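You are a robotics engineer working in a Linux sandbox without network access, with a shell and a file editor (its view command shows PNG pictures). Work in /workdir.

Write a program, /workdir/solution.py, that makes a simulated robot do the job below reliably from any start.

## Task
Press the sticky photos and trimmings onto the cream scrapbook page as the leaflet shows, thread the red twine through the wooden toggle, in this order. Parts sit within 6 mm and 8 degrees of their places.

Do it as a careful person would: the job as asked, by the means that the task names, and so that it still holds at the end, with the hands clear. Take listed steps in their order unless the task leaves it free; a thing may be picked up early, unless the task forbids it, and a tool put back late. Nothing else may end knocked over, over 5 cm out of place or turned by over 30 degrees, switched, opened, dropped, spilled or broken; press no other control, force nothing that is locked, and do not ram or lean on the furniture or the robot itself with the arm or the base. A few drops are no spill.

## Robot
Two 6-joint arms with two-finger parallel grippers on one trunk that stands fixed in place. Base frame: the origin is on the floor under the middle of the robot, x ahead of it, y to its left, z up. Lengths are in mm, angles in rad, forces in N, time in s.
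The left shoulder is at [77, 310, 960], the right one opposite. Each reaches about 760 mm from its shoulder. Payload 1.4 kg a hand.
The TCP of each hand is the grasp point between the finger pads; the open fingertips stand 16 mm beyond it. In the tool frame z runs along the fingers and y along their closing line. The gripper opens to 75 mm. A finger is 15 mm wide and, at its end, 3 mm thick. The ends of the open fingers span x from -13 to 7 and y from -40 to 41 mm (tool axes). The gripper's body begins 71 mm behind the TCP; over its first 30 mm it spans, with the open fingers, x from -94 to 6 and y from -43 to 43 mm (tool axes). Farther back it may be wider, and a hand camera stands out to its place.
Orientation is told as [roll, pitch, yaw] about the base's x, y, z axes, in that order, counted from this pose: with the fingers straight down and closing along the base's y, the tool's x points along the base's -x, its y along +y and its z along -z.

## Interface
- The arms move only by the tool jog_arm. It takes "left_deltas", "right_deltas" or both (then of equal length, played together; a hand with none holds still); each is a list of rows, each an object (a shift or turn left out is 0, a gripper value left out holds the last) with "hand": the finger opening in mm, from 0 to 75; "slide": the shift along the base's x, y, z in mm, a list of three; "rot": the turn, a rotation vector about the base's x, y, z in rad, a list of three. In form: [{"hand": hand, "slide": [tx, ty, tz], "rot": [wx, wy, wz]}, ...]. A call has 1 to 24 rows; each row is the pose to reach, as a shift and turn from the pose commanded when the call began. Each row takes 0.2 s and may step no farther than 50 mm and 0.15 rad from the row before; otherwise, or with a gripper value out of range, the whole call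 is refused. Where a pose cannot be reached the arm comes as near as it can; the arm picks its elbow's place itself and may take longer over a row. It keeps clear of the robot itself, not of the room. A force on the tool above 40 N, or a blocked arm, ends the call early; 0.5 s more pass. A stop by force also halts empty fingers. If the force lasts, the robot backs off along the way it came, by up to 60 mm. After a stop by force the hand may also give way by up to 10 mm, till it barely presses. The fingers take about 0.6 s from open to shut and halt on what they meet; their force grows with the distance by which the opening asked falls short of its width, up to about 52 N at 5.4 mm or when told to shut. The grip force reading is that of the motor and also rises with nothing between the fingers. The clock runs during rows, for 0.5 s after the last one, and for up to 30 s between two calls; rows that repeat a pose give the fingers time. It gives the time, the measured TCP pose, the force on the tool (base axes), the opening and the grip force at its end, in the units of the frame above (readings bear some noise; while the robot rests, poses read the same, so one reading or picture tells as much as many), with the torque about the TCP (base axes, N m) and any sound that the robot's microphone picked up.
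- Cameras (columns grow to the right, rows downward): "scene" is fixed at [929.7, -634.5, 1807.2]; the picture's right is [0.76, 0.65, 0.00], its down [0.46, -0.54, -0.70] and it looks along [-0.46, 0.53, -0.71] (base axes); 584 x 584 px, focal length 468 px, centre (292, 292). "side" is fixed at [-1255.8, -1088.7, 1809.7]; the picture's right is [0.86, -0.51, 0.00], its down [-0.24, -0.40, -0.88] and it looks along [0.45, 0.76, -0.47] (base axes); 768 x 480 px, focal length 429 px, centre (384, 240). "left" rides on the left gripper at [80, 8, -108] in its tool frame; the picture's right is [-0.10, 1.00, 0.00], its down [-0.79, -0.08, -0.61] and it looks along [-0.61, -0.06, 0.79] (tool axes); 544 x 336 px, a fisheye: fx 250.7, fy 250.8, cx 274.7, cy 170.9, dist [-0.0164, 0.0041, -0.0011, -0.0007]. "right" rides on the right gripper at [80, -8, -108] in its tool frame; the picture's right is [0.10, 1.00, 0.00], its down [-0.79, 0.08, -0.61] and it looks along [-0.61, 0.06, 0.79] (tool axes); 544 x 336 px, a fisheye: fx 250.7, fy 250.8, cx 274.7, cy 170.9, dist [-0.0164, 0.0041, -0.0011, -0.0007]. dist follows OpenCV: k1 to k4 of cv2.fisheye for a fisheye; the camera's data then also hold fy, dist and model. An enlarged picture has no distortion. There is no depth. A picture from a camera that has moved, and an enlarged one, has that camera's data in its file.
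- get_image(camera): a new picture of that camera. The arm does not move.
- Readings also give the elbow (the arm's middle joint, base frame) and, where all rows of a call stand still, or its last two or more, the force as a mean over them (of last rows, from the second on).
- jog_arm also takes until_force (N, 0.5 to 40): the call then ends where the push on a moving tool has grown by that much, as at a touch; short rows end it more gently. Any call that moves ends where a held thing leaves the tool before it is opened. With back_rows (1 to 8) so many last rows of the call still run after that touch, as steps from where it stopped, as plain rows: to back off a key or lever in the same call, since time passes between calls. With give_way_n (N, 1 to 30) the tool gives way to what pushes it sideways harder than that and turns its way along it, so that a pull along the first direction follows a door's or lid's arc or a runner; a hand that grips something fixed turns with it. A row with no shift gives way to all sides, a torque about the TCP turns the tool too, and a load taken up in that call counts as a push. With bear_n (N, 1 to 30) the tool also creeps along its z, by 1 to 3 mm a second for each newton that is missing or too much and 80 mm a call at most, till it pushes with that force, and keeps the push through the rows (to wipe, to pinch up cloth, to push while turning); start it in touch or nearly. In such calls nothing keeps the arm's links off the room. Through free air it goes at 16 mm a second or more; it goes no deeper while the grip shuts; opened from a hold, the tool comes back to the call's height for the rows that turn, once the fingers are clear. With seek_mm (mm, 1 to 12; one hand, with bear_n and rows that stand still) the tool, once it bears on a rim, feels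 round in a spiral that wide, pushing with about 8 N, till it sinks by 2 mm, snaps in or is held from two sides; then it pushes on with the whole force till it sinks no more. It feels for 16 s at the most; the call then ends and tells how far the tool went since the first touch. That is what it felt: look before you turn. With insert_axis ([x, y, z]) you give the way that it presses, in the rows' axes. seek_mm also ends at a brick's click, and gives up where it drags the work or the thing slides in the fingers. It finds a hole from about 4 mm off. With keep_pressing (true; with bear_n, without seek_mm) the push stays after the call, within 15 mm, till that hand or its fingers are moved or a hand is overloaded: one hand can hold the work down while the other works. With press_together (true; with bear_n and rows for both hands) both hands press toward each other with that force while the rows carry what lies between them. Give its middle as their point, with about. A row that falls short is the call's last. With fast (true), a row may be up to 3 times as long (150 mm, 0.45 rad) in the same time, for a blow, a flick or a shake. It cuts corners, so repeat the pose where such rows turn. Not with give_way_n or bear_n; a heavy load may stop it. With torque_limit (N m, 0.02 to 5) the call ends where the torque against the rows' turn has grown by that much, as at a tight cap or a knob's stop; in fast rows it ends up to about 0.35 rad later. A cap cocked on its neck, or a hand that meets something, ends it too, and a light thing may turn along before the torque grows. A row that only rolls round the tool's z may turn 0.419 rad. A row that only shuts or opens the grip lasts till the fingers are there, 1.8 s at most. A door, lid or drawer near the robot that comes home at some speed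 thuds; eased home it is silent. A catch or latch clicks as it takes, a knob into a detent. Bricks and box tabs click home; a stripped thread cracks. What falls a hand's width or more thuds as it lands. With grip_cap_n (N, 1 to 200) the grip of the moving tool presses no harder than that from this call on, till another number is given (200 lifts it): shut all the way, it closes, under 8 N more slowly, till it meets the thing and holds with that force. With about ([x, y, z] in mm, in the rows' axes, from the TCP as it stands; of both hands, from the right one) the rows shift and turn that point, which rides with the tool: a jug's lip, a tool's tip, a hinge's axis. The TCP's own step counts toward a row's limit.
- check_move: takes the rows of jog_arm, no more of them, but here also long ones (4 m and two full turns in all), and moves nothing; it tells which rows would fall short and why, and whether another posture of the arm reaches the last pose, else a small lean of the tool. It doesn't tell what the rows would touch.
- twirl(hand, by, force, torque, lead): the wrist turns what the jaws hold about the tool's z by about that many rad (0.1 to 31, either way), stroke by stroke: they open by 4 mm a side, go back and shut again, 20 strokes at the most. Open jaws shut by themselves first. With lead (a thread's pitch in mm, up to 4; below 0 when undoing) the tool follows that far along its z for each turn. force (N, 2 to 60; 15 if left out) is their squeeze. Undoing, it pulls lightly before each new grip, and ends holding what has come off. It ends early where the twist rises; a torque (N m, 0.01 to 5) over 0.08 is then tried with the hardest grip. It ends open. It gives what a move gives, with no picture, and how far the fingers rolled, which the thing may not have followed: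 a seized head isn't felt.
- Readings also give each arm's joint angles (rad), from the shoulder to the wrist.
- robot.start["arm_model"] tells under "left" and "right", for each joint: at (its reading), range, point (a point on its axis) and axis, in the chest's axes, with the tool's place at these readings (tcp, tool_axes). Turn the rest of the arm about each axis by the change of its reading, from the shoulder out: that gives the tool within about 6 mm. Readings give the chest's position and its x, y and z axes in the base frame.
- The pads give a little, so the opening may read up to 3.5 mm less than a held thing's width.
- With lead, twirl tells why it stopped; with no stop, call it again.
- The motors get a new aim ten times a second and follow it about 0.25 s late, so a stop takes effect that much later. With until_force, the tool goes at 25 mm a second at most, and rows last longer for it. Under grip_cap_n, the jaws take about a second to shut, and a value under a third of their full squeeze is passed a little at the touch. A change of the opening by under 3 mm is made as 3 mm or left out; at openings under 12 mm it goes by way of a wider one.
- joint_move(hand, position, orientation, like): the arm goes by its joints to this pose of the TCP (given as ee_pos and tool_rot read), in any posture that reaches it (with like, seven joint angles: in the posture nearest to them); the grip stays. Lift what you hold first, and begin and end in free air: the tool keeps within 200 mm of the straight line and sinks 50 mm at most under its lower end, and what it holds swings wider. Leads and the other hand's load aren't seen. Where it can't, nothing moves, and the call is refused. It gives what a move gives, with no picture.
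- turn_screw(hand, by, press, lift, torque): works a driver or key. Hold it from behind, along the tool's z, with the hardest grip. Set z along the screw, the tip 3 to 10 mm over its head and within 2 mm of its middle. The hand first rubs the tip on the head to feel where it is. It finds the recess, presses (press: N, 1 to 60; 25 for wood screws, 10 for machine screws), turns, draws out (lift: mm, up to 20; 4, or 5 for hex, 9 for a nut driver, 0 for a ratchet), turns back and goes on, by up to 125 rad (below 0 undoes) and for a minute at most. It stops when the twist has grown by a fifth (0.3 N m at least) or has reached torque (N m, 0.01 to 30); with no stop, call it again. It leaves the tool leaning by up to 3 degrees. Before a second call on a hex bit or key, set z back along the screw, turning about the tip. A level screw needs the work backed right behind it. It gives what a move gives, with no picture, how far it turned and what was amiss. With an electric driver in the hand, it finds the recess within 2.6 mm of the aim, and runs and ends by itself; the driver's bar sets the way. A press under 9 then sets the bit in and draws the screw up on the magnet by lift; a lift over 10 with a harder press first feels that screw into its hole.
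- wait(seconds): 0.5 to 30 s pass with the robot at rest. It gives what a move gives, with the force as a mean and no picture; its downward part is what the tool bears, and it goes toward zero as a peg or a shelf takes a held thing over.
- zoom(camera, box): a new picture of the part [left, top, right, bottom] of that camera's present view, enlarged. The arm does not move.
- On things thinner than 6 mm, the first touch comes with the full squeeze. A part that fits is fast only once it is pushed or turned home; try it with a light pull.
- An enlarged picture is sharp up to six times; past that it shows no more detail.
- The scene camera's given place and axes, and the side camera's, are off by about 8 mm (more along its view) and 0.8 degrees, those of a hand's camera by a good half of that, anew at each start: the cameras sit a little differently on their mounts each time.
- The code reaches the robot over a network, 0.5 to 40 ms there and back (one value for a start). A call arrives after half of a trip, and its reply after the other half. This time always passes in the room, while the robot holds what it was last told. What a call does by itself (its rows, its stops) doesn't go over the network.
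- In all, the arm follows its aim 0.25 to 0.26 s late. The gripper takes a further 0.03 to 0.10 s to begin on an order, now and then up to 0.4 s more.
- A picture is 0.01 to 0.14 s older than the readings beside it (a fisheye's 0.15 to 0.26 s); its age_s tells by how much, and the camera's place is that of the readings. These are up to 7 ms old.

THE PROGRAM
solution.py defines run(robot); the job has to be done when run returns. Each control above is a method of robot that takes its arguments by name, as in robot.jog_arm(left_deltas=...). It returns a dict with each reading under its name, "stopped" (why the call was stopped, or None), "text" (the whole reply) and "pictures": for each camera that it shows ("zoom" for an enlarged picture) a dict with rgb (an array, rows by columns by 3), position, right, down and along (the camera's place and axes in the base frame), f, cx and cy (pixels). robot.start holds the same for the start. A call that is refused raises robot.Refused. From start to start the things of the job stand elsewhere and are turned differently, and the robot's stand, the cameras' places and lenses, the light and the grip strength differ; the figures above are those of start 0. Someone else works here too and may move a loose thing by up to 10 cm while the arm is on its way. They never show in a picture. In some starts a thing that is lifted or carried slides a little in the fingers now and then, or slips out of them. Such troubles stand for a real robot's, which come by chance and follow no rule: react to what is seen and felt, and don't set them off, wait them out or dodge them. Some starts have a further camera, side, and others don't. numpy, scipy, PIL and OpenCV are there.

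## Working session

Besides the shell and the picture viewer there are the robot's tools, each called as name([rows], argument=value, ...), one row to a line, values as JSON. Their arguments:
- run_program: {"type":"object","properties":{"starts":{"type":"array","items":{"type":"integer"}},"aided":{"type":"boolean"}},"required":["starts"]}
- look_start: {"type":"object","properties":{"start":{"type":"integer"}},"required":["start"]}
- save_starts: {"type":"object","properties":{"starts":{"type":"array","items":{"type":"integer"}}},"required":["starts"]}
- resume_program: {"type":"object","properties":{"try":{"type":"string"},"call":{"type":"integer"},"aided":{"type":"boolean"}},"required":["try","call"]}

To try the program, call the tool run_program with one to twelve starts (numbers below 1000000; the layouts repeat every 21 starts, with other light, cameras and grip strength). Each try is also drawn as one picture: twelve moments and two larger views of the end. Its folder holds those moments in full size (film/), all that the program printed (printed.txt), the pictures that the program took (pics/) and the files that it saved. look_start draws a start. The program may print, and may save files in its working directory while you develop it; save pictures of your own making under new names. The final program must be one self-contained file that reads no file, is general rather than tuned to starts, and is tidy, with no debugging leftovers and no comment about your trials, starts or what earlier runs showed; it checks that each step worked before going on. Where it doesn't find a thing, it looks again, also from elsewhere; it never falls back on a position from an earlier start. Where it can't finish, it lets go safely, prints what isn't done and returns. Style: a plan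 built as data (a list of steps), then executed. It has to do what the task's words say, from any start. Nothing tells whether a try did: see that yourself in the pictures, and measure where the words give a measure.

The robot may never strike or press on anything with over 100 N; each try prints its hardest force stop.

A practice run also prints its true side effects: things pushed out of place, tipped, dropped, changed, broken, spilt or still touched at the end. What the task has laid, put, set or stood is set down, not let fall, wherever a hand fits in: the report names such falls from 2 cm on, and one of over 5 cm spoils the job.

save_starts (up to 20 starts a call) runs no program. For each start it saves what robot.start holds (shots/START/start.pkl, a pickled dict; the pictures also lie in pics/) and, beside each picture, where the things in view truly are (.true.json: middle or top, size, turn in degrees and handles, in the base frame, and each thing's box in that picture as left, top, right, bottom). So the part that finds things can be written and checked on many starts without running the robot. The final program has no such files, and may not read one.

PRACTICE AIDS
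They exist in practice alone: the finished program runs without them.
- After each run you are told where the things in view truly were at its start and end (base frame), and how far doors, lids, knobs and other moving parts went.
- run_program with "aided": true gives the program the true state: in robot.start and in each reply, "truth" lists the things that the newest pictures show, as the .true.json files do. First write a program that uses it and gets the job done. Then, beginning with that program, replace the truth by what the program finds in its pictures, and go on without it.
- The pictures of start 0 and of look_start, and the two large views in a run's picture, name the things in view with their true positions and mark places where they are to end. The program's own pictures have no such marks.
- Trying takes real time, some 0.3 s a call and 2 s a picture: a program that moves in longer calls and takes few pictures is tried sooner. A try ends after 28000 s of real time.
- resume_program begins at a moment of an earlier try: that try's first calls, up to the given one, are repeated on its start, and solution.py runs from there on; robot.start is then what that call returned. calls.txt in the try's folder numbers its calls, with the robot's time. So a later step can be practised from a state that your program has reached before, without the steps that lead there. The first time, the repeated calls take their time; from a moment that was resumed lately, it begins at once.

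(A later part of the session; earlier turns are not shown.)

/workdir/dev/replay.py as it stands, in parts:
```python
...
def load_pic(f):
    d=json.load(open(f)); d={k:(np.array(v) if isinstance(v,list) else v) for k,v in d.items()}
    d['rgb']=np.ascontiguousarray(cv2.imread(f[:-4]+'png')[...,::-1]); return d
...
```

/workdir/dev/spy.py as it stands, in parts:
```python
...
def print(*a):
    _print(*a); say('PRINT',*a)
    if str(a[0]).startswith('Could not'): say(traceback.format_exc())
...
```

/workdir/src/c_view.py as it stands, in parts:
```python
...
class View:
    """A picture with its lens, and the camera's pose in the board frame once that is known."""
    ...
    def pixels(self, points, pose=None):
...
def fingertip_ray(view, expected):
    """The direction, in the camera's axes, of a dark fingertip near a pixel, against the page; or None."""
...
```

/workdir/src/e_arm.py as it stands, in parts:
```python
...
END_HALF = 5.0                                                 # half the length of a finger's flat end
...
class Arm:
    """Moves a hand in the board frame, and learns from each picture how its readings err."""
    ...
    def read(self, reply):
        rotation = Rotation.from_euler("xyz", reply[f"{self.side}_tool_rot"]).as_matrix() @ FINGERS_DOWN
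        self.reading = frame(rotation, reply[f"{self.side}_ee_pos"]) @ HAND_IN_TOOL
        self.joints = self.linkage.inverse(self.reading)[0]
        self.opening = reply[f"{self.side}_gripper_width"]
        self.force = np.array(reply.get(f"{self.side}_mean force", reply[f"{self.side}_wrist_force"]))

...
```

```bash
cd /workdir; cat src/h_twine.py src/i_run.py; cat dev/spy.py dev/x7.py dev/full.py dev/mk.py dev/lib.py dev/show.py
```

```text
# ---------------------------------------------------------------- the twine

FREE_END = 42     # how far from its tip the twine is held
THROUGH = 36      # how much of it has to show between the toggle and the page's printed frame
STROKES = 2       # how often at least it is pushed on once its tip is through
TWINE_JAWS, CARRY_Z = 16, 38
TOGGLE_HALF = TOGGLE.outline[0, 0]


def point_on(line, length):
    """The point of a line so far from its tip, going straight on beyond its ends."""
    index = int(np.clip(length, 0, len(line) - 1))
    return line[index] + (length - index) * way_of(line, index)


def way_of(line, index):
    """The direction in which a line runs from its tip inward, about an index."""
    first = int(np.clip(index - 6, 0, max(0, len(line) - 13)))
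    return unit(line[min(first + 12, len(line) - 1)] - line[first])


def compass(way):
    return np.degrees(np.arctan2(way[1], way[0]))


class Threader:
    """Puts the twine through the toggle: one hand holds it, tip toward its own camera, and the other watches."""

    def __init__(self, bench):
        self.bench = bench
        self.arm, self.watcher = bench.arms
        self.end = None    # the twine from its tip to near the fingers, in the frame of the hand that holds it
        self.strokes = 0

    @property
    def hole(self):
        """The middle of the toggle's hole; the twine goes in against its x axis."""
        toggle = self.bench.where[TOGGLE]
        return lying(*apply(toggle, HOLE), wrap(heading(toggle), 180))

    def without_red(self, view, margin):
        """Hides the page's red frame and the red parts in a picture."""
        for part, pose in self.bench.where.items():
            if redness(np.array(part.colour)) > 0.3:
                view.hide(part.corners(pose, margin))
        inner, outer = (at_height(rectangle(*np.add(PAGE_HALF, out)), PAGE_Z) for out in (-9 - margin, 14 + margin))
        for side in range(4):
            view.hide(np.vstack([inner[[side - 1, side]], outer[[side - 1, side]]]))
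        return view

    # -- finding and taking it

    def survey(self, point, distance, half):
        """The red strands about a point, the longest first, and the picture that shows them."""
        point = np.array([*point[:2], floor_at(np.asarray(point)) + 5])
        arm = self.bench.hand_over(point, distance)
        if arm is None:
            return [], None
        self.bench.look(arm)
        view = self.without_red(arm.picture(point + at_height(half * circle(1, 8), 0)), 3)
        return [line for line in strands(view, lying(*point), half, 8) if len(line) > 30], view

    def find_ends(self):
        """Stretches of the twine that run from one of its tips inward, roughly."""
        places = [(x, y) for y in (480, -480, 290, -290, 0) for x in (70, -70)]
        for place in places if self.end is None else [self.arm.pose[:2, 3]] + places:
            lines, _ = self.survey(place, 300, 130)
            if lines:
                low, high = lines[0].min(0), lines[0].max(0)
                lines, view = self.survey((low + high) / 2, 240, 40 + max(60, (high - low).max() / 2))
                ends = [line[::step][:FREE_END + 12] for line in lines if len(line) > 65 for step in (1, -1)]
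                yield from sorted((end for end in ends if view.clear(view.pixels(point_on(end, -10)))), key=self.detour)

    def detour(self, end):
        """How much turning and carrying it takes to bring an end of the twine to the toggle."""
        return abs(compass(end[-1] - end[0])) + 0.5 * norm(end[0] - self.hole[:3, 3])

    def pinch_pose(self, arm, line, length, least_pitch):
        """The most upright pose in which a hand has a point of the twine between its fingertips, or None."""
        terrain, yaw = self.bench.terrain(), compass(way_of(line, length))
        for pitch in range(least_pitch, 36, 5):
            hand = terrain.cleared(frame(attitude(yaw, pitch), point_on(line, length) - 3 * UP), TWINE_JAWS, -0.5)
            if arm.works_at(hand):
                return hand
        return None

    def measure(self, arm, hand, expected):
        """A stretch of the twine where it lies, from two pictures taken left and right of a pose."""
        views = []
        for side in (30, -30):
            self.bench.use(arm).travel(shifted(hand, 45 * UP + side * hand[:3, 1]), 75)
            self.bench.look(arm)
            views.append(self.without_red(arm.picture(np.vstack([expected + 18, expected - 18])), 1.5))
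        return twine_end(views, expected)

    def pinch(self, arm, hand):
        arm.move(shifted(hand, 28 * UP), opening=TWINE_JAWS)
        self.bench.look(arm)
        arm.move(shifted(hand, 10 * UP), step=10, within=2)
        arm.move(hand, step=5, within=2)
        arm.shut(finger_ends(0))

    def take(self):
        """Pinches the twine behind one of its tips."""
        for end in self.find_ends():
            arms = sorted(self.bench.arms, key=lambda arm: arm.distance(end.mean(0)))
            hand = self.pinch_pose(arms[0], end, FREE_END, 15)
            end = None if hand is None else self.measure(arms[0], hand, end)
            hand = None if end is None or len(end) < FREE_END - 8 else self.pinch_pose(arms[0], end, FREE_END, 15)
            if hand is not None:
                self.arm, self.watcher = arms
                self.pinch(self.arm, hand)
                self.end, self.strokes = apply(inv(self.arm.pose), end[:FREE_END - 8]), 0
                return
        raise Failed("no end of the twine is in sight and in reach")

    # -- bringing it into the hole

    def pose_for(self, rotation, depth):
        """The pose of the hand at which the twine's tip is so deep in the hole (so far before it, if negative)."""
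        mouth = apply(self.hole, (TOGGLE_HALF - min(depth, 0), 0, 0.3))
        return frame(rotation, mouth - rotation @ point_on(self.end, max(depth, 0)))

    def best_attitude(self):
        """The attitude of the hand that lines the twine's end up with the hole best, as far as the arm reaches."""
        axis, way, terrain = self.hole[:3, 0], way_of(self.end, 0), self.bench.terrain()
        options = [attitude(*angles) for angles in product(range(-45, 46, 5), range(0, 31, 5), range(-30, 31, 10))]
        options.sort(key=lambda rotation: norm(rotation @ way - axis) + 0.2 * abs(rotation[2, 1])
                     + 0.2 * norm(rotation - self.arm.pose[:3, :3]) / np.sqrt(2))
        for rotation in options:
            far, near, deep = (self.pose_for(rotation, depth) for depth in (-24, -4, 24))
            if terrain.admits(shifted(near, -2 * UP), 4):
                if all(self.arm.reaches(pose, 10) for pose in (far, at_level(far, CARRY_Z), near, deep)):
                    return rotation
        raise Failed("no hand brings the twine to the toggle")

    def carry(self):
        arm = self.arm
        arm.move(at_level(arm.pose, CARRY_Z), step=8, learn=False)
        hand = self.bench.terrain().cleared(self.pose_for(self.best_attitude(), -24), 4, 8)
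        arm.move(at_level(hand, CARRY_Z), step=12)
        arm.move(hand, step=6)

    def post_watcher(self, pitch):
        """Has the other hand look along the toggle from the side; False if it does not reach."""
        watcher, hole = self.watcher, self.hole
        side = 1 if watcher.side == "right" else -1
        for yaw, distance in product((90, 80, 70, 60), (320, 350)):
            rotation, camera = attitude(heading(hole) + side * yaw, pitch), watcher.camera[:3, 3]
            pose = frame(rotation, hole[:3, 3] + rotation @ (distance * unit(camera) - camera))
            if watcher.reaches(pose):
                watcher.travel(pose, 75)
                return self.bench.look(watcher).located
        return False

    def sight(self, expected):
        """The twine near an expected stretch by the toggle, as both hands see it; None if it does not show."""
        bench = self.bench
        bench.look(self.arm)
        around = np.vstack([expected + 10, expected - 10, TOGGLE.corners(bench.where[TOGGLE], 4)])
        views = [arm.picture(around) for arm in (self.arm, self.watcher)]
        flat = spread_of((2, 2, 0.05), (0.05, 0.05, 3))
        toggle, share = fit_part(views[0], views[0].likeness(TOGGLE.colour), TOGGLE, bench.where[TOGGLE], flat)
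        if share > 0.5:
            bench.where[TOGGLE] = toggle
        return twine_end([self.without_red(view, 1.5) for view in views], expected)

    def see_end(self):
        """Measures the twine's free end anew; False if no twine is seen to run into the fingers."""
        line = self.sight(apply(self.arm.pose, self.end))
        if line is None or len(line) < 15:
            return False
        line = np.vstack([apply(inv(self.arm.pose), line), 4 * UP])
        if norm(np.cross(line[-1] - line[-2], way_of(line[:-1], len(line)))) > 9:
            return False
        run = np.r_[0, np.cumsum(norm(np.diff(line, axis=0), axis=1))][:, None]
        powers, trust = np.array([0, 1, 3]), np.clip(run / 6, 0.1, 1)
        curve = np.linalg.lstsq(trust * run ** powers, trust * line, rcond=None)[0]
        self.end = np.arange(run[-1, 0] - 8)[:, None] ** powers @ curve
        return True

    def advance(self, rotation, depths, clearance):
        terrain = self.bench.terrain()
        for depth in depths:
            self.arm.move(terrain.cleared(self.pose_for(rotation, depth), 4, clearance), step=2.5)

    def line_up(self, rotation):
        """Brings the tip to the hole's mouth; False if the twine does not show. The joints settle well only if
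        they go on the same way, so it corrects while it advances, and backs off if that was not enough."""
        for allowed in (1.2, 1.2, 1.5, 1.5, 2):
            self.advance(rotation, (-18, -13, -9), 1)
            if not self.see_end():
                return False
            self.advance(rotation, (-5.5, -2.5), 1)
            miss = gap(self.pose_for(self.arm.pose[:3, :3], -2.5), self.arm.pose)[:3]
            if norm(miss @ self.hole[:3, 1:3]) < allowed:
                break
        return True

    def insert(self):
        """Pushes the tip into the hole; False if it does not come out on the far side."""
        rotation = self.best_attitude()
        if not self.line_up(rotation):
            return False
        deepest = int(norm(self.end[0])) - 14
        self.advance(rotation, (3, 10, deepest), 2)
        line = self.sight(apply(self.arm.pose, self.end[:int(deepest - 2 * TOGGLE_HALF)]))
        if line is None:
            return False
        line = apply(inv(self.hole), line)
        return line[0, 0] < -12 and norm(point_on(line, -TOGGLE_HALF - line[0, 0])[1:]) < 5.5

    def pass_through(self):
        """Carries the twine to the toggle, and lets go of it once its tip is seen on the far side."""
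        self.carry()
        for pitch in (12, 0, 20):
            if self.post_watcher(pitch) and self.see_end():
                if self.insert():
                    self.arm.release()
                    self.arm.rise()
                    return
                self.advance(self.arm.pose[:3, :3], (-18,), 1)
        raise Failed("the twine's tip does not go through the toggle")

    # -- feeding it through

    def leaving(self, lines, side):
        """Of some lines, the longest that leaves the toggle on one side, from there on."""
        hole = self.hole @ lying(0, 0, -8)
        start = apply(hole, (side * 8, 0, 0))
        runs = [line[norm(line - start, axis=1).argmin():] for strand in lines for line in (strand, strand[::-1])]
        runs = [run for run in runs
                if len(run) > 6 and norm(run[0] - start) < 11 and side * way_of(run, 0) @ hole[:3, 0] > 0.4]
        return resampled(np.vstack([apply(hole, (side * TOGGLE_HALF, 0, 0)), max(runs, key=len)[3:]])) if runs else []

    def both_sides(self, arm):
        """The twine on the near side of the toggle and on the far side, each from the toggle outward."""
        hole = self.hole
        poses = (hole @ frame(attitude(0, pitch, roll), (10, 0, 50))
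                 for pitch in range(0, 31, 5) for roll in (0, 15, -15))
        for pose in islice((pose for pose in poses if arm.reaches(pose, 6)), 3):
            self.bench.use(arm).travel(pose, 75)
            self.bench.look(arm)
            view = self.without_red(arm.picture(apply(hole, at_height(rectangle(70, 40), -8))), 1.5)
            lines = strands(view, hole @ lying(0, 0, -8), 90, 6)
            near, far = self.leaving(lines, 1), self.leaving(lines, -1)
            if len(near) > 20 and len(far):
                return near, far
        raise Failed("the twine does not run through the toggle")

    def feed(self):
        """Pushes the twine on through the toggle, stroke by stroke."""
        arm = min(self.bench.arms, key=lambda arm: arm.distance(self.hole[:3, 3]))
        while True:
            near, far = self.both_sides(arm)
            if self.strokes >= STROKES and len(far) >= THROUGH:
                return
            near[:, 2] = PAGE_Z + TWINE_RADIUS
            options = (self.pinch_pose(arm, near, length, 5) for length in range(40, 23, -2))
            hand = next((hand for hand in options if hand is not None and hand[2, 3] < PAGE_Z + 2), None)
            if hand is None or self.strokes > STROKES + 3:
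                raise Failed("the twine cannot be pushed on through the toggle")
            self.pinch(arm, hand)
            level = frame(attitude(-heading(hand)) @ hand[:3, :3])
            arm.move(self.hole @ shifted(level, (TOGGLE_HALF + 12 + 0.3 * slope(hand), 0, -5)), step=3)
            arm.release()
            self.strokes += 1


# ---------------------------------------------------------------- the plan

TRIES = 3    # how often a step may fail before the job is given up


@dataclass(frozen=True, eq=False)
class Step:
    """An action that checks its own result, and raises if it did not work."""
    aim: str
    action: Callable
    arguments: tuple = ()
    back: int = 0    # how many steps before it have to be done again if it fails


def build_plan(bench):
    threader = Threader(bench)
    return [
        Step("find the page", bench.find_page),
        Step("find the parts", bench.locate, (PARTS,)),
        *(Step(f"gauge the {arm.side} hand", bench.calibrate, (arm,)) for arm in reversed(bench.arms)),
        *(Step(f"press the {part.name} onto the page", bench.stick, (part,)) for part in PARTS),
        Step("check the page before threading", bench.review),
        Step("take the twine", threader.take),
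        Step("put the twine's tip through the toggle", threader.pass_through, back=1),
        Step("feed the twine through the toggle", threader.feed, back=2),
        Step("check the finished page", bench.review),
        Step("check the twine", threader.feed, back=4),
        Step("take the hands away", bench.use, (None,)),
    ]


def run(robot):
    bench = Bench(robot)
    plan, failures, index = build_plan(bench), Counter(), 0
    while index < len(plan):
        step = plan[index]
        try:
            step.action(*step.arguments)
            index += 1
        except Exception as trouble:    # whatever it was, nothing may stay in the hands
            print(f"Could not {step.aim}: {trouble}")
            for arm in bench.arms:
                bench.let_go(arm)
            failures[step] += 1
            if failures[step] == TRIES:
                with suppress(Failed):
                    bench.use(None)
                print("Not done:", "; ".join(step.aim for step in plan[index:]))
                return
            index -= step.back
    print("The page is finished and the twine is threaded.")


import pickle,time,traceback,functools
LOG=[]; CALLS=[]; TRUTH={}; STATE={}
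np.set_printoptions(precision=1,suppress=True,linewidth=190)
class Spy:
    def __init__(s,robot):
        pickle.dump({k:v for k,v in robot.start.items() if k!='pictures'},open('start.pkl','wb')); s.r=robot; s.start=robot.start; s.Refused=robot.Refused; s.n=0; s.t=0
        s.note(robot.start); STATE['robot']=s
        if 'wooden toggle' in TRUTH: STATE['page']=np.array(TRUTH['wooden toggle']['centre'])+[75,-220,-18]
    def note(s,r):
        for t in r.get('truth',[]): TRUTH[t['name']]=t
    def __getattr__(s,k):
        f=getattr(s.r,k)
        def g(**kw):
            s.n+=1
            t0=time.time(); r=f(**kw); r['real']=time.time()-t0; s.t=r.get('t',s.t); s.note(r)
            open('progress.txt','a').write('%d %s t=%s real=%.1f\n'%(s.n,k,r.get('t'),r['real']))
            CALLS.append((s.n,k,kw,{a:b for a,b in r.items() if a not in('pictures',)}))
            if r.get('stopped'): say('STOP',k,r['stopped'])
            if r.get('sound') or r.get('sounds'): say('SOUND',r.get('sound') or r.get('sounds'))
            return r
        return g
def say(*a):
    r=STATE['robot']; open('trace.txt','a').write('%4d %5.0f '%(r.n,r.t)+' '.join(str(x) for x in a)+'\n')
def tr(part):
    for k,t in TRUTH.items():
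        if part.name in k and 'page' in STATE: return np.r_[np.array(t['centre'])-STATE['page'],wrap(t.get('yaw',0)+90),t.get('tilt',0)]
def p6(P): return None if P is None else np.r_[P[:3,3],heading(P),slope(P)]
def dump():
    pickle.dump(LOG,open('log.pkl','wb')); pickle.dump(CALLS,open('calls.pkl','wb'))
def keep(key,view,*extra):
    lens=dict(view.lens); lens['rgb']=cv2.imencode('.jpg',view.rgb,[1,95])[1]
    LOG.append((f"{STATE['robot'].n} {key}",lens,view.pose,np.packbits(view.hidden),view.tint,*extra))
def hook(owner,name,after):
    f=getattr(owner,name) if owner else globals()[name]
    @functools.wraps(f)
    def g(*a,**k):
        r=f(*a,**k); after(r,*a,**k); return r
    setattr(owner,name,g) if owner else globals().__setitem__(name,g)
def bare(l): return dict({k:v for k,v in l.items() if k!='truth'},rgb=l['rgb'].shape)
def checkpoint(b,tag,extra=None):
    d=dict(extra=extra,where={p.name:P for p,P in b.where.items()},page=STATE.get('page'),scene=(bare(b.scene.lens),b.scene.pose,b.scene.tint),
           arms=[{k:v for k,v in vars(a).items() if k not in('robot','linkage','overview')} for a in b.arms],linkage=[vars(a.linkage) for a in b.arms],lens=[bare(a.overview.lens) for a in b.arms])
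    pickle.dump(d,open(f"cp_{STATE['robot'].n}_{tag}.pkl",'wb'))
def restore(robot,blob):
    import base64,zlib
    d=pickle.loads(zlib.decompress(base64.b64decode(blob))); b=Bench.__new__(Bench); b.robot=robot; N={p.name:p for p in PARTS}
    b.where={N[k]:P for k,P in d['where'].items()}; STATE['page']=d['page']; STATE['extra']=d.get('extra')
    def view(l): l=dict(l); l['rgb']=np.zeros(l['rgb'],np.uint8); return View(l)
    b.scene=view(d['scene'][0]); b.scene.pose,b.scene.tint=d['scene'][1:]; b.arms=[]
    for s,l,lens in zip(d['arms'],d['linkage'],d['lens']):
        a=Arm.__new__(Arm); a.load,a.gripped=None,0; vars(a).update(s); a.robot=robot; a.linkage=Linkage.__new__(Linkage); vars(a.linkage).update(l); a.overview=view(lens); b.arms.append(a)
    return b
def _look(v,a,covers=()):
    if not v.located: say('NOT LOCATED',a.side,p6(a.pose)); keep('unlocated',v)
hook(Arm,'look',_look)
hook(None,'resting_pose',lambda r,v,p,g,s:(say('  rest',p.name,p6(r),'true',tr(p)),keep('rest '+p.name,v,p.name,r if r is not None else g)))
hook(None,'held_pose',lambda r,v,p,e:(say('  held',p.name,p6(r),'moved',None if r is None else gap(r,e)*[1,1,1,57,57,57],'true',tr(p)),keep('held '+p.name,v,p.name,r if r is not None else e)))
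hook(None,'spot_part',lambda r,v,p,*a:(say('  spot',p.name,'%.2f'%r[0],p6(r[1])) if r[0]<1.4 and (r[1] is not None or a[1]<200) or a[1]>200 and r[1] is not None else None, keep('nospot '+p.name,v) if r[1] is None and a[1]<200 else None))
hook(None,'choose_route',lambda c,arms,T,p,P:say('route',p.name,c.arm.side,'hand',p6(c.hand),'to',p6(c.target),'lean',c.lean))
hook(Bench,'pick',lambda r,b,p,c:say('  pick',r,'open',c.arm.opening,'miss',gap(c.arm.pose,b.where[p]@c.hand)[:3]))
hook(Bench,'set_down',lambda r,b,p,c:say('  set',r,'open',c.arm.opening))
hook(Arm,'push',lambda r,a,f:say('  push',r,a.side,p6(a.pose),'F',a.force))
hook(Bench,'stick',lambda r,b,p:(say('DONE',p.name,'off',p6(b.where[p])-p6(p.target),'true',None if tr(p) is None else tr(p)-p6(p.target)),checkpoint(b,p.name.split()[-2])))
hook(Bench,'review',lambda r,b:(say('REVIEWED',[ (p.name.split()[-2],(tr(p)-p6(p.target))[[0,1,3,4]]) for p in PARTS if tr(p) is not None]),checkpoint(b,'review')))
hook(Threader,'take',lambda r,t:(say('took',t.arm.side,p6(t.arm.pose),t.end[[0,-1]].ravel(),tw()),checkpoint(t.bench,'took',t.end)))
hook(Threader,'pass_through',lambda r,t:checkpoint(t.bench,'in',t.end))
hook(Bench,'calibrate',lambda r,b,a:say('calibrated',a.side,a.camera[:3,3],a.tint*100))
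def _end(r,views,e):
    say('  end',None if r is None else (len(r),r[[0,len(r)//2,-1]].ravel()),'exp',e[[0,-1]].ravel())
    for v in views: keep('end',v,None,r if r is not None else e)
hook(None,'twine_end',_end)
hook(None,'strands',lambda r,v,pl,h,n:(say('  strands',[len(x) for x in r],r[0][[0,-1]].ravel() if r else ''),keep('strands',v,None,np.vstack(r) if r else np.zeros((0,3)))) if n>4 else None)
def snap(b,a,key,around=None):
    v=b.look(a); keep(key+' raw',v)
    if around is not None: v=a.picture(around); keep(key+' zoom',v)
    return v
def scene(b,key,c,h=70): keep(key+' scene',b.scene_view(np.asarray(c)+at_height(rectangle(h,h),0)))
def tw():
    t=TRUTH.get('red twine'); return None if t is None else (np.array(t['centre'])-STATE['page'],t['top_z']-STATE['page'][2],(np.array(t['corners'])-STATE['page'])[:,:2].ravel())
_fc=fit_camera
def fit_camera(*a):
    r=_fc(*a); STATE['scores']=STATE.get('scores',[])+[r[0]]; return r
def _look2(v,a,covers=()):
    s=STATE.pop('scores'); 
    if max(s)<1 or int(np.argmax(s[-4:])+len(s)-4)==int(np.argmax(s))>1 and max(s)>max(s[:2])+.1: say('  look',a.side,np.array(s)*100,p6(a.pose)); keep('weak look',v)
hook(Arm,'look',_look2)

def _see(r,t): say('  see',r,p6(t.arm.pose),'tip in hand',t.end[0],'way',way_of(t.end,0)*100,'tip in hole',apply(inv(t.hole)@t.arm.pose,t.end[0]))
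hook(Threader,'see_end',_see)
hook(Threader,'best_attitude',lambda r,t:say('  att',Rotation.from_matrix(r).as_euler('ZYX',degrees=True)))

hook(Threader,'line_up',lambda r,t,a:say('  lined',r,apply(inv(t.hole)@t.arm.pose,t.end[0])))
hook(Threader,'insert',lambda r,t:say('  inserted',r,p6(t.arm.pose),tw(),tr(TOGGLE)))
hook(Threader,'both_sides',lambda r,t,a:say('  sides',[len(x) for x in r],[x[[0,len(x)//2,-1],:2].ravel() for x in r if len(x)],tw(),tr(TOGGLE)))
hook(Threader,'pinch',lambda r,t,a,h:say('  pinch',p6(h),'got',p6(a.pose),a.opening,a.force))

_print=print
def print(*a):
    _print(*a); say('PRINT',*a)
    if str(a[0]).startswith('Could not'): say(traceback.format_exc())
_run=run
def run(robot):
    robot=Spy(robot)
    global Bench,build_plan,PARTS
    b=restore(robot,BLOB); bp=build_plan
    if ONLY: PARTS=ONLY
    def plan(b):
        P=bp(b); i=[k for k,s in enumerate(P) if FROM in s.aim][0]; seen=set()
        t=P[-2].action.__self__; t.end=STATE['extra']
        def once(s):
            def f():
                if s in seen: s.action(*s.arguments)
                seen.add(s)
            return Step(s.aim,f,(),s.back)
        return [once(s) if k<i else s for k,s in enumerate(P)]
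    Bench=lambda r:b; build_plan=plan
    try: _run(robot)
    except Exception: say(traceback.format_exc())
    finally: dump()
def run(robot):
    robot=Spy(robot)
    try: _run(robot)
    except Exception: say(traceback.format_exc())
    finally: dump()
import sys,glob,base64,zlib
src=''.join(open(f).read() for f in sorted(glob.glob('/workdir/src/*.py')))+open('/workdir/dev/spy.py').read()
if len(sys.argv)>2:
    src+='\nBLOB=%r\n'%base64.b64encode(zlib.compress(open(glob.glob(sys.argv[2])[0],'rb').read())).decode()
src+=open(sys.argv[1]).read()
open('/workdir/solution.py','w').write(src); exec(compile(src,'solution.py','exec'),{'__name__':'__main__'}); print(len(src))
import pickle,glob,sys,json,time,os
sys.path.insert(0,'/workdir/dev')
from replay import *
exec(''.join(open(f).read() for f in sorted(glob.glob('/workdir/src/*.py'))))
np.set_printoptions(precision=1,suppress=True,linewidth=190)
SPOT={'lighthouse':(100,310),'big':(100,215),'title':(5,270),'wooden':(-75,220),'blue':(-75,310),'pier':(100,-215),'yellow':(-5,-215),'pink':(40,-305),'fair':(115,-310),'journaling':(-90,-300),'green':(-90,-205)}
spot=lambda p:lying(*SPOT[p.name.split()[0]],8)
class Stub:
    def __init__(s,n):
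        s.start=pickle.load(open(f'/workdir/shots/{n}/start.pkl','rb'))
        T={t['name']:t for f in glob.glob(f'/workdir/shots/{n}/pics/*true.json') for t in json.load(open(f))['things']}
        s.page=np.array(T['wooden toggle']['centre'])+[75,-220,-18]
    def get_image(s,camera): return s.start
def logview(e):
    v=View(e[1]); v.pose=e[2]
    if e[3] is not None: v.hidden=e[3]
    return v
def logv(e):
    l=dict(e[1]); l['rgb']=cv2.imdecode(l['rgb'],1); v=View(l); v.pose=e[2]; h,w=v.rgb.shape[:2]
    v.hidden=np.unpackbits(e[3])[:h*w].reshape(h,w); v.tint=e[4]; return v
NAMED={p.name:p for p in PARTS}
exec(open('dev/lib.py').read())
run,keys=sys.argv[1],sys.argv[2].split(','); size=int(sys.argv[3]) if len(sys.argv)>3 else 450; cols=int(sys.argv[4]) if len(sys.argv)>4 else 4
lo,hi=(int(x) for x in sys.argv[5].split('-')) if len(sys.argv)>5 else (0,99999)
ims=[]
for e in pickle.load(open(glob.glob(f'runs/{run}*/log.pkl' if '_' not in run else f'runs/{run}/log.pkl')[0],'rb')):
    if any(k in e[0] for k in keys) and lo<=int(e[0].split()[0])<=hi:
        v=logv(e); ex=[]
        if len(e)>6 and e[5] is None and len(e[6]): ex=[(e[6][::2],(0,255,0))]
        elif len(e)>6 and e[5] is not None: ex=[(NAMED[e[5]].corners(e[6]),(0,255,0))]
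        im=overlay(v,size/v.rgb.shape[1],ex)
        if 'scene' in e[0]: im=np.ascontiguousarray(im[::-1,::-1])
        cv2.putText(im,e[0],(5,16),0,.55,(255,255,0),2); ims.append(im)
save('pics/s.png',ims,cols)
```

```bash
cd /workdir; ls runs | tail -12; cat dev/t30.py; head -30 runs/034_start6/trace.txt | cut -c1-220
```

```text
031_start4
032_start1
032_start15
032_start17
032_start7
033_start4
034_start15
034_start17
034_start2
034_start3
034_start6
034_start9
exec(open('dev/lib.py').read())
for n in(0,1,2,5,6,7,15,17,19):
    r=Stub(n); b=Bench(r)
    for a in b.arms: a.board=frame(point=r.page)
    b.where={p:p.target for p in PARTS}; t=Threader(b); print(n,r.page)
    s=np.arange(34.); t.end=np.c_[-39.5+s*.97,0*s,5+8*np.sin(s/34*2.6)*.5]
    for t.arm,t.watcher in(b.arms,b.arms[::-1]):
        t.arm.joints=t.arm.solve(frame(attitude(0,15),(107,464 if t.arm.side=='left' else 0,38)))[0]
        try: R=t.best_attitude(); att=Rotation.from_matrix(R).as_euler('ZYX',degrees=True)
        except Failed: att=None
        w=t.watcher; side=1 if w.side=='right' else -1; out=[]
        for pitch in(12,0,20):
            ok=[(y,d) for y,d in product((90,80,70,60),(320,350)) for R,c in [(attitude(side*y,pitch),w.camera[:3,3])] if w.reaches(frame(R,t.hole[:3,3]+R@(d*unit(c)-c)))]
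            out.append(ok[:1])
        print('   holder',t.arm.side,att,'watch',out)
    arm=min(b.arms,key=lambda a:a.distance(t.hole[:3,3]))
    print('   feed',arm.side,[(p,ro) for p in range(0,31,5) for ro in(0,15,-15) if arm.reaches(t.hole@frame(attitude(0,p,ro),(10,0,50)),6)][:3],
      [None if h is None else p for near in [np.c_[-76+np.arange(60.),88+np.zeros(60),3.5+np.zeros(60)]] for h in [t.pinch_pose(arm,near,36,5)] for p in [None if h is None else (slope(h).round(),h[2,3].round())]],
      'take',[(slope(h).round() if h is not None else None) for h in [t.pinch_pose(b.arms[0],np.c_[66+np.arange(60.),465+np.zeros(60),-9+np.zeros(60)],42,15)]])
   5     5   spot lighthouse photo 1.83 [100.2 310.    8.8   0.1   1. ]
   5     5   spot big wheel photo 1.83 [100.2 214.9   9.3  -0.1   0.6]
   5     5   spot pink heart 0.91 [129.8 294.9   8.1 133.1   0. ]
   5     5   spot title banner 1.91 [  5.  270.1   8.6  -0.1   0.4]
   5     5   spot wooden toggle 1.94 [-75.3 220.3   7.7  -0.1   0.8]
   5     5   spot blue button 1.95 [-77.3 310.6   1.9  -4.    0.1]
   6     5   spot pier photo 1.88 [ 100.  -215.4    8.3   -0.2    0.7]
   6     5   spot fair ticket 1.95 [ 114.8 -310.5    8.    -0.4    0.6]
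   6     5   spot journaling tag 1.96 [ -90.3 -300.3    8.     0.     0. ]
   6     5   spot yellow star 1.89 [  -5.3 -215.3    8.3    0.1    0.1]
   6     5   spot pink heart 1.81 [  39.  -305.3    8.3   -0.2    0.2]
   6     5   spot green button 1.94 [ -90.3 -205.2    7.9   -0.     0.2]
  15    23 calibrated right [-76.7  -7.9 125.6] [ 4.6 -4.4]
  31    42 PRINT Could not gauge the left hand: the left hand's camera does not make out its fingertips and the page
  31    42 Traceback (most recent call last):
  File "solution.py", line 1644, in run
    step.action(*step.arguments)
    ~~~~~~~~~~~^^^^^^^^^^^^^^^^^
  File "solution.py", line 1696, in g
    r=f(*a,**k); after(r,*a,**k); return r
  File "solution.py", line 1182, in calibrate
    raise Failed(f"the {arm.side} hand's camera does not make out its fingertips and the page")
<run_path>.Failed: the left hand's camera does not make out its fingertips and the page

  45    53 calibrated left [-86.5   5.  122.6] [ 6.7 -6. ]
  45    53 route lighthouse photo left hand [ 0.8  0.   2.3  0.  15. ] to [-85. 105.   2.   0.   0.] lean 0
  49    57   rest lighthouse photo [100.5 310.6   8.3  -0.    0.3] true [100. 310.  12.   0.   0.]
  56    66   pick True open 53.6 miss [-1.   1.  -2.3]
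  61    72   held lighthouse photo [-86.3 107.5  40.2   0.1   0.6] moved [-2.2  0.9  0.7  0.1  0.5  0. ] true [-86. 107.  43.   0.   0.]
  67    76   held lighthouse photo [-84.3 105.1   8.1   0.1   0.2] moved [ 0.2 -0.1 -0.2  0.  -0.1  0. ] true [-84. 105.  11.   0.   0.]
```

```bash
cd /workdir; grep -n "" runs/034_start9/trace.txt | sed -n '/pink heart off/,$p' | cut -c1-230 | head -60
```

```text
91: 373   406 DONE pink heart off [ 1.   1.4  0.  -0.   0. ] true [0. 1. 4. 0. 0.]
92: 373   406 route title banner left hand [  0.   -1.7   3.9 -90.   35. ] to [106.   0.   2.   0.   0.] lean 10
93: 378   412   rest title banner [  5.3 270.5   8.5   0.1   0.1] true [  5. 270.  12.   0.   0.]
94: 385   421   pick True open 33.2 miss [ 0.3 -0.3 -0.1]
95: 387   424 STOP jog_arm stopped in row 8 (left hand): the held thing left the tool; the commanded pose is now the measured one
96: 392   427   held title banner None moved None true [ 27. 222.   9.   0.  12.]
97: 392   427   set False open 0.0
98: 397   434   spot title banner 1.61 [ 30.  224.5  -0.7  -0.2   2.2]
99: 397   434 route title banner left hand [  0.   -1.7   3.9 -90.   35. ] to [106.   0.   2.   0.   0.] lean 10
100: 402   440   rest title banner [ 27.4 225.3   7.8   0.3   0.1] true [ 27. 222.   9.   0.  12.]
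101: 402   440   pick False open 48.1 miss [ 3.  -1.8 29.9]
102: 402   440 route title banner left hand [  0.   -1.7   3.9 -90.   35. ] to [106.   0.   2.   0.   0.] lean 10
103: 406   443   rest title banner [ 26.6 222.7   6.3   0.2  12.4] true [ 27. 222.   9.   0.  12.]
104: 406   443   pick False open 48.1 miss [-2.8  2.3 29. ]
105: 406   443 route title banner left hand [  0.   -1.7   3.9 -90.   35. ] to [106.   0.   2.   0.   0.] lean 10
106: 411   447   rest title banner [ 27.8 225.    7.8   0.2   0.1] true [ 27. 222.   9.   0.  12.]
107: 411   447   pick False open 48.1 miss [ 1.2 -3.2 30.5]
108: 411   447 route title banner left hand [  0.   -1.7   3.9 -90.   35. ] to [106.   0.   2.   0.   0.] lean 10
109: 415   450   rest title banner [ 26.6 222.7   6.3   0.1  12.5] true [ 27. 222.   9.   0.  12.]
110: 415   450   pick False open 48.1 miss [ 2.4  4.2 34.4]
111: 415   450 route title banner left hand [  0.   -1.7   3.9 -90.   35. ] to [106.   0.   2.   0.   0.] lean 10
112: 419   454   rest title banner [ 27.7 225.2   7.6   0.2   0.1] true [ 27. 222.   9.   0.  12.]
113: 419   454   pick False open 48.1 miss [-1.2 -3.2 29.1]
114: 419   454 route title banner left hand [  0.   -1.7   3.9 -90.   35. ] to [106.   0.   2.   0.   0.] lean 10
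115: 423   457   rest title banner [ 26.6 222.7   6.3   0.1  12.5] true [ 27. 222.   9.   0.  12.]
116: 423   457   pick False open 48.1 miss [ 1.8  4.1 33.8]
117: 423   457 route title banner left hand [  0.   -1.7   3.9 -90.   35. ] to [106.   0.   2.   0.   0.] lean 10
118: 429   462   rest title banner [ 27.7 225.1   7.6   0.2   0.1] true [ 27. 222.   9.   0.  12.]
119: 429   462   pick False open 48.1 miss [-1.3 -3.2 29.4]
120: 429   462 route title banner left hand [  0.   -1.7   3.9 -90.   35. ] to [106.   0.   2.   0.   0.] lean 10
121: 433   466   rest title banner [ 26.6 222.7   6.3   0.2  12.5] true [ 27. 222.   9.   0.  12.]
122: 433   466   pick False open 48.1 miss [ 1.9  3.4 33.4]
123: 433   466 PRINT Could not press the title banner onto the page: the title banner does not come to its place
124: 433   466 Traceback (most recent call last):
125:  File "solution.py", line 1644, in run
126:    step.action(*step.arguments)
127:    ~~~~~~~~~~~^^^^^^^^^^^^^^^^^
128:  File "solution.py", line 1696, in g
129:    r=f(*a,**k); after(r,*a,**k); return r
130:  File "solution.py", line 1321, in stick
131:    self.place(part)
132:    ~~~~~~~~~~^^^^^^
133:  File "solution.py", line 1300, in place
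134:    raise Failed(f"the {part.name} does not come to its place")
135:<run_path>.Failed: the title banner does not come to its place
136:
137: 433   466 route title banner left hand [  0.   -1.7   3.9 -90.   35. ] to [106.   0.   2.   0.   0.] lean 10
138: 438   470   rest title banner [ 27.7 225.1   7.7   0.2   0.1] true [ 27. 222.   9.   0.  12.]
139: 438   470   pick False open 48.1 miss [-0.9 -2.8 29.7]
140: 438   470 route title banner left hand [  0.   -1.7   3.9 -90.   35. ] to [106.   0.   2.   0.   0.] lean 10
141: 442   473   rest title banner [ 26.6 222.7   6.3   0.1  12.5] true [ 27. 222.   9.   0.  12.]
142: 442   473   pick False open 48.1 miss [ 1.7  4.  33.2]
143: 442   473 route title banner left hand [  0.   -1.7   3.9 -90.   35. ] to [106.   0.   2.   0.   0.] lean 10
144: 447   477   rest title banner [ 27.7 225.1   7.7   0.2   0.1] true [ 27. 222.   9.   0.  12.]
145: 447   477   pick False open 48.1 miss [-0.8 -3.4 29.3]
146: 447   477 route title banner left hand [  0.   -1.7   3.9 -90.   35. ] to [106.   0.   2.   0.   0.] lean 10
147: 451   480   rest title banner [ 26.6 222.7   6.3   0.1  12.4] true [ 27. 222.   9.   0.  12.]
148: 451   480   pick False open 48.1 miss [ 1.3  3.5 33.2]
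149: 451   480 route title banner left hand [  0.   -1.7   3.9 -90.   35. ] to [106.   0.   2.   0.   0.] lean 10
150: 455   484   rest title banner [ 27.7 225.2   7.7   0.2   0.1] true [ 27. 222.   9.   0.  12.]
```

```bash
cd /workdir; ls runs/034_start6 | head -30; ls runs/034_start6/pics | head -40; sed -n 14,48p runs/034_start6/calls.txt | cut -c1-150
```

```text
calls.pkl
calls.txt
cp_119_lighthouse.pkl
cp_171_pier.pkl
cp_213_wheel.pkl
cp_257_fair.pkl
cp_304_journaling.pkl
cp_356_yellow.pkl
cp_408_pink.pkl
cp_466_title.pkl
cp_505_wooden.pkl
cp_549_blue.pkl
cp_596_green.pkl
cp_598_review.pkl
cp_631_took.pkl
cp_669_in.pkl
cp_741_review.pkl
film
film.png
log.pkl
pics
printed.txt
progress.txt
solution.py
start.pkl
trace.txt
000_left.json
000_left.png
000_right.json
000_right.png
000_scene.json
000_scene.png
000_side.json
000_side.png
003_scene.json
003_scene.png
004_zoom.json
004_zoom.png
005_zoom.json
005_zoom.png
006_zoom.json
006_zoom.png
013_zoom.json
013_zoom.png
017_zoom.json
017_zoom.png
018_right.json
018_right.png
025_zoom.json
025_zoom.png
031_zoom.json
031_zoom.png
037_zoom.json
037_zoom.png
043_zoom.json
043_zoom.png
048_zoom.json
048_zoom.png
052_zoom.json
052_zoom.png
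053_left.json
053_left.png
056_left.json
056_left.png
057_zoom.json
057_zoom.png
14 22.9 s zoom
15 22.9 s get_image
16 25.1 s jog_arm
17 29.9 s jog_arm
18 30.9 s wait
19 32.4 s jog_arm
20 33.4 s wait
21 33.4 s zoom
22 34.4 s jog_arm
23 35.4 s wait
24 36.7 s jog_arm
25 37.7 s wait
26 37.7 s zoom
27 38.8 s jog_arm
28 39.8 s wait
29 41.1 s jog_arm
30 42.1 s wait
31 42.1 s zoom
32 43.3 s jog_arm
33 44.3 s wait
34 45.6 s jog_arm
35 46.6 s wait
36 46.6 s zoom
37 47.5 s jog_arm
38 48.5 s wait
39 49.8 s jog_arm
40 50.8 s wait
41 50.8 s zoom
42 52.4 s jog_arm
43 53.4 s wait
44 53.4 s zoom
45 53.4 s get_image
46 56.4 s jog_arm
47 57.4 s wait
48 57.4 s get_image
```

```bash
cd /workdir; python - <<'E'
import cv2,numpy as np
ims=[cv2.resize(cv2.imread(f'runs/034_start6/pics/{n:03d}_zoom.png'),(450,450)) for n in (13,17,25,31,37,43,48,52)]
cv2.imwrite('pics/s.png',np.vstack([np.hstack(ims[:4]),np.hstack(ims[4:])]))
E
cat dev/replay.py
```

```text
import pickle,glob,json,cv2,os,numpy as np
class Refused(Exception): pass
def load_pic(f):
    d=json.load(open(f)); d={k:(np.array(v) if isinstance(v,list) else v) for k,v in d.items()}
    d['rgb']=np.ascontiguousarray(cv2.imread(f[:-4]+'png')[...,::-1]); return d
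class End(Exception): pass
class Replay:
    Refused=Refused
    def __init__(s,run):
        d=f'runs/{run}'; s.C=pickle.load(open(d+'/calls.pkl','rb')); s.i=0
        fs=sorted((f for f in glob.glob(d+'/pics/*.json') if 'true' not in f),key=lambda f:int(os.path.basename(f).split('_')[0]))
        first=[f for f in fs if os.path.basename(f).startswith('000_')]; s.P=[f for f in fs if f not in first]; s.p=0
        if os.path.exists(d+'/start.pkl'): s.start=pickle.load(open(d+'/start.pkl','rb'))
        else: s.start=pickle.load(open('shots/%s/start.pkl'%run.split('start')[1],'rb'))
        s.start['pictures']={os.path.basename(f)[4:-5]:load_pic(f) for f in first}
        if 'truth' not in s.start and os.path.exists('shots/%s'%run.split('start')[1]): s.start['truth']=[t for f in glob.glob('shots/%s/pics/*true.json'%run.split('start')[1]) for t in json.load(open(f))['things']]
    def __getattr__(s,k):
        def g(**kw):
            if s.i>=len(s.C): raise End()
            n,kk,_,r=s.C[s.i]; s.i+=1
            if kk!=k: raise End(f'call {n}: recorded {kk}, asked {k}')
            r=dict(r)
            if k in('zoom','get_image'):
                r['pictures']={('zoom' if k=='zoom' else kw['camera']):load_pic(s.P[s.p])}; s.p+=1
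            return r
        return g
def overlay(v,scale=2,extra=()):
    im=cv2.resize(v.rgb,None,fx=scale,fy=scale,interpolation=cv2.INTER_CUBIC)
    for pts,c in extra:
        for p in v.pixels(np.array(pts,float)):
            if abs(p).max()<5000: cv2.circle(im,tuple(int(x) for x in ((p+.5)*scale-.5)*8),8,c,-1,cv2.LINE_AA,3)
    return np.ascontiguousarray(im[::-1,::-1])
def save(name,ims,cols):
    ims=list(ims); h=max(i.shape[0] for i in ims); w=max(i.shape[1] for i in ims)
    ims=[np.pad(i,((0,h-i.shape[0]),(0,w-i.shape[1]),(0,0))) for i in ims]
    while len(ims)%cols: ims.append(ims[0]*0)
    cv2.imwrite(name,np.vstack([np.hstack(ims[i:i+cols]) for i in range(0,len(ims),cols)])[...,::-1])
```

View /workdir/pics/s.png

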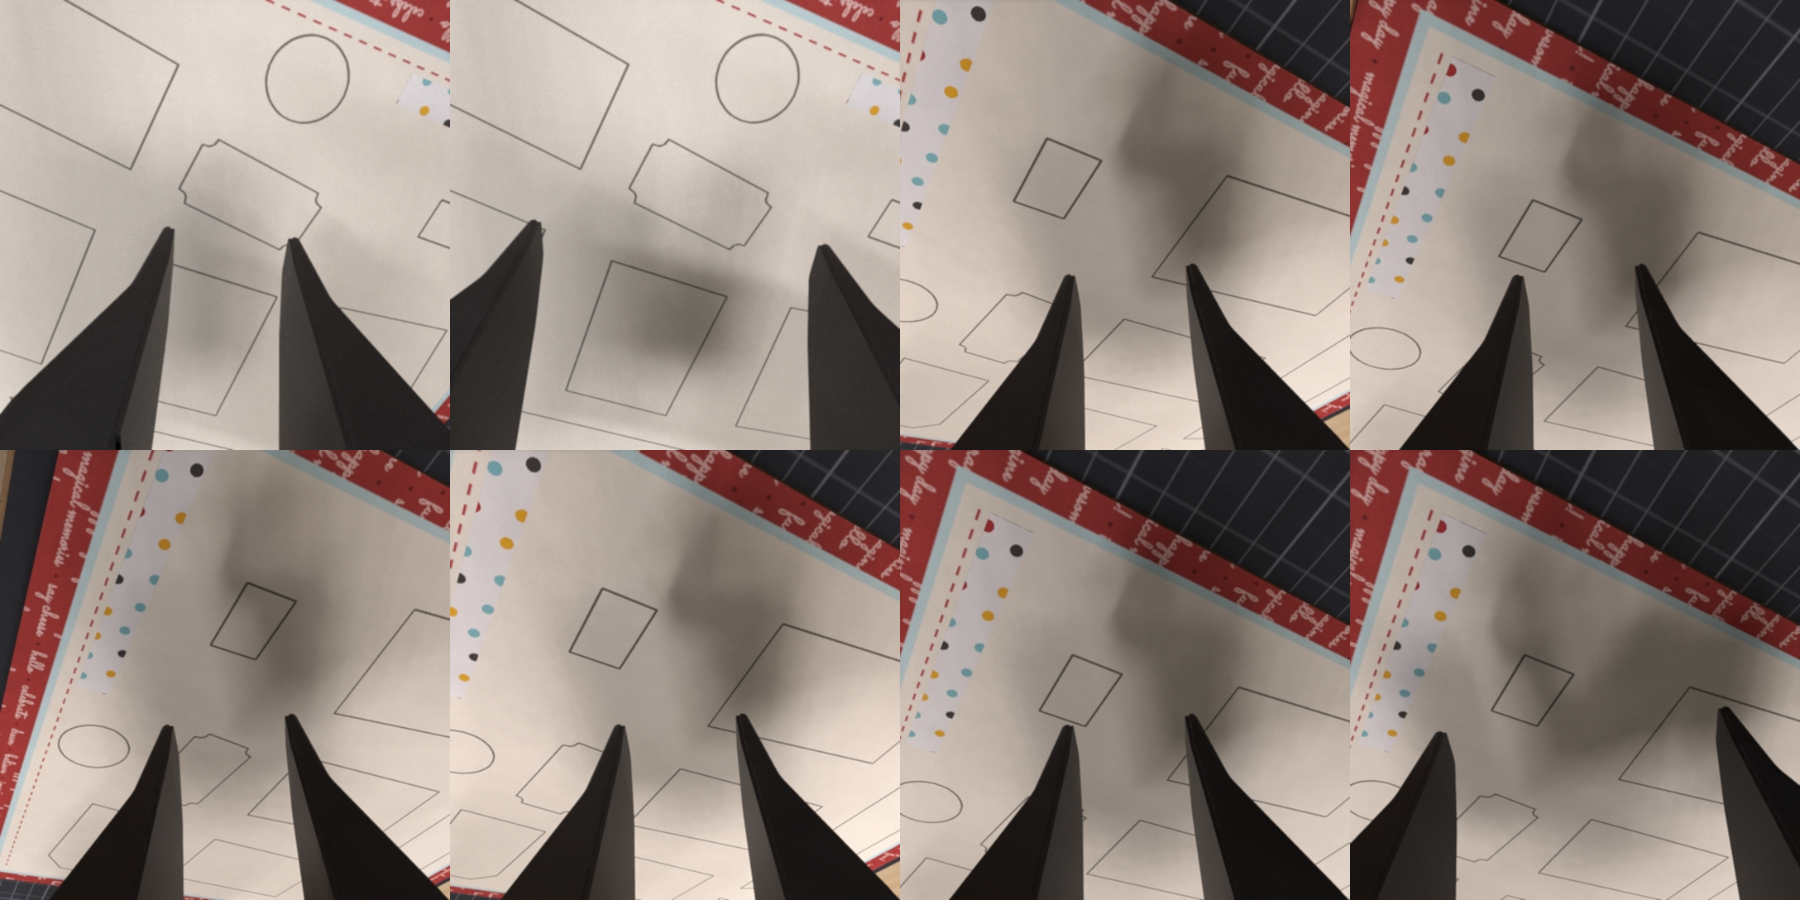

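```bash
cd /workdir; cat > dev/t31.py <<'E'
exec(open('dev/lib.py').read())
ims=[]
for run in sys.argv[1:]:
  d=f'runs/{run}'; start=pickle.load(open(d+'/start.pkl','rb')); C={c[0]:c for c in pickle.load(open(d+'/calls.pkl','rb'))}
  start['pictures']={s:load_pic(f'{d}/pics/000_{s}.json') for s in('left','right')}
  class R: pass
  R.start=start; A={s:Arm(R,s) for s in('left','right')}
  fs=sorted(f for f in glob.glob(d+'/pics/*.json') if 'true' not in f and not os.path.basename(f).startswith('000'))
  cs=[c for c in C.values() if c[1] in('zoom','get_image')]
  for f,c in list(zip(fs,cs))[:16]:
    if c[1]=='get_image' and c[2]['camera']=='left': break
    if c[1]!='zoom' or c[2]['camera']=='scene': continue
    a=A[c[2]['camera']]; v=View(load_pic(f)); op=C[c[0]-1][3][a.side+'_gripper_width']
    for side in(1,-1):
        e=v.pixels(np.array([-END_HALF,side*(op/2+1.65),0]),a.camera); r=fingertip_ray(v,e)
        print(run,c[0],a.side,op,e,int(.085*v.lens['f']),None if r is None else r[:2]/r[2]*v.lens['f']+(v.lens['cx'],v.lens['cy'])-e)
E
python dev/t31.py 034_start6 034_start3
```

```text
034_start6 11 right 30.7 [355.4 294.4] 54 [-0.2 -7.7]
034_start6 11 right 30.7 [201.2 281.4] 54 [ 1.1 -7.6]
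034_start6 14 right 75.1 [453.6 302.7] 54 [-1.8 -8. ]
034_start6 14 right 75.1 [ 98.1 272.7] 54 [ 2.4 -7.4]
034_start6 21 left 30.3 [344.1 281.6] 54 None
034_start6 21 left 30.3 [192.6 294.8] 54 None
034_start6 26 left 30.3 [342.9 281.7] 55 None
034_start6 26 left 30.3 [190.6 295. ] 55 [12.3 36.3]
034_start6 31 left 30.3 [342.9 281.7] 55 None
034_start6 31 left 30.3 [190.6 295. ] 55 [12.4 36.3]
034_start6 36 left 30.3 [344.1 281.6] 54 None
034_start6 36 left 30.3 [192.6 294.8] 54 None
034_start6 41 left 30.3 [342.9 281.7] 55 [ 9.4 35.8]
034_start6 41 left 30.3 [190.6 295. ] 55 [12.1 36. ]
034_start6 44 left 75.1 [447.5 272.6] 54 [ 6.  36.6]
034_start6 44 left 75.1 [ 93.9 303.4] 54 [15.4 35.9]
034_start3 11 right 30.4 [355.  293.2] 55 [-11.8  12. ]
034_start3 11 right 30.4 [202.7 280.4] 55 [-14.3  11.1]
034_start3 14 right 75.2 [453.9 301.6] 55 [-9.4 12.4]
034_start3 14 right 75.2 [ 99.1 271.6] 55 [-16.7  10.6]
034_start3 21 left 30.4 [345.  279.8] 55 [-3.5 -6.3]
034_start3 21 left 30.4 [192.3 292.7] 55 [-5.5 -6.7]
034_start3 24 left 75.2 [448.8 271.1] 55 [-2.1 -6.1]
034_start3 24 left 75.2 [ 93. 301.] 55 [-6.5 -6.8]
```

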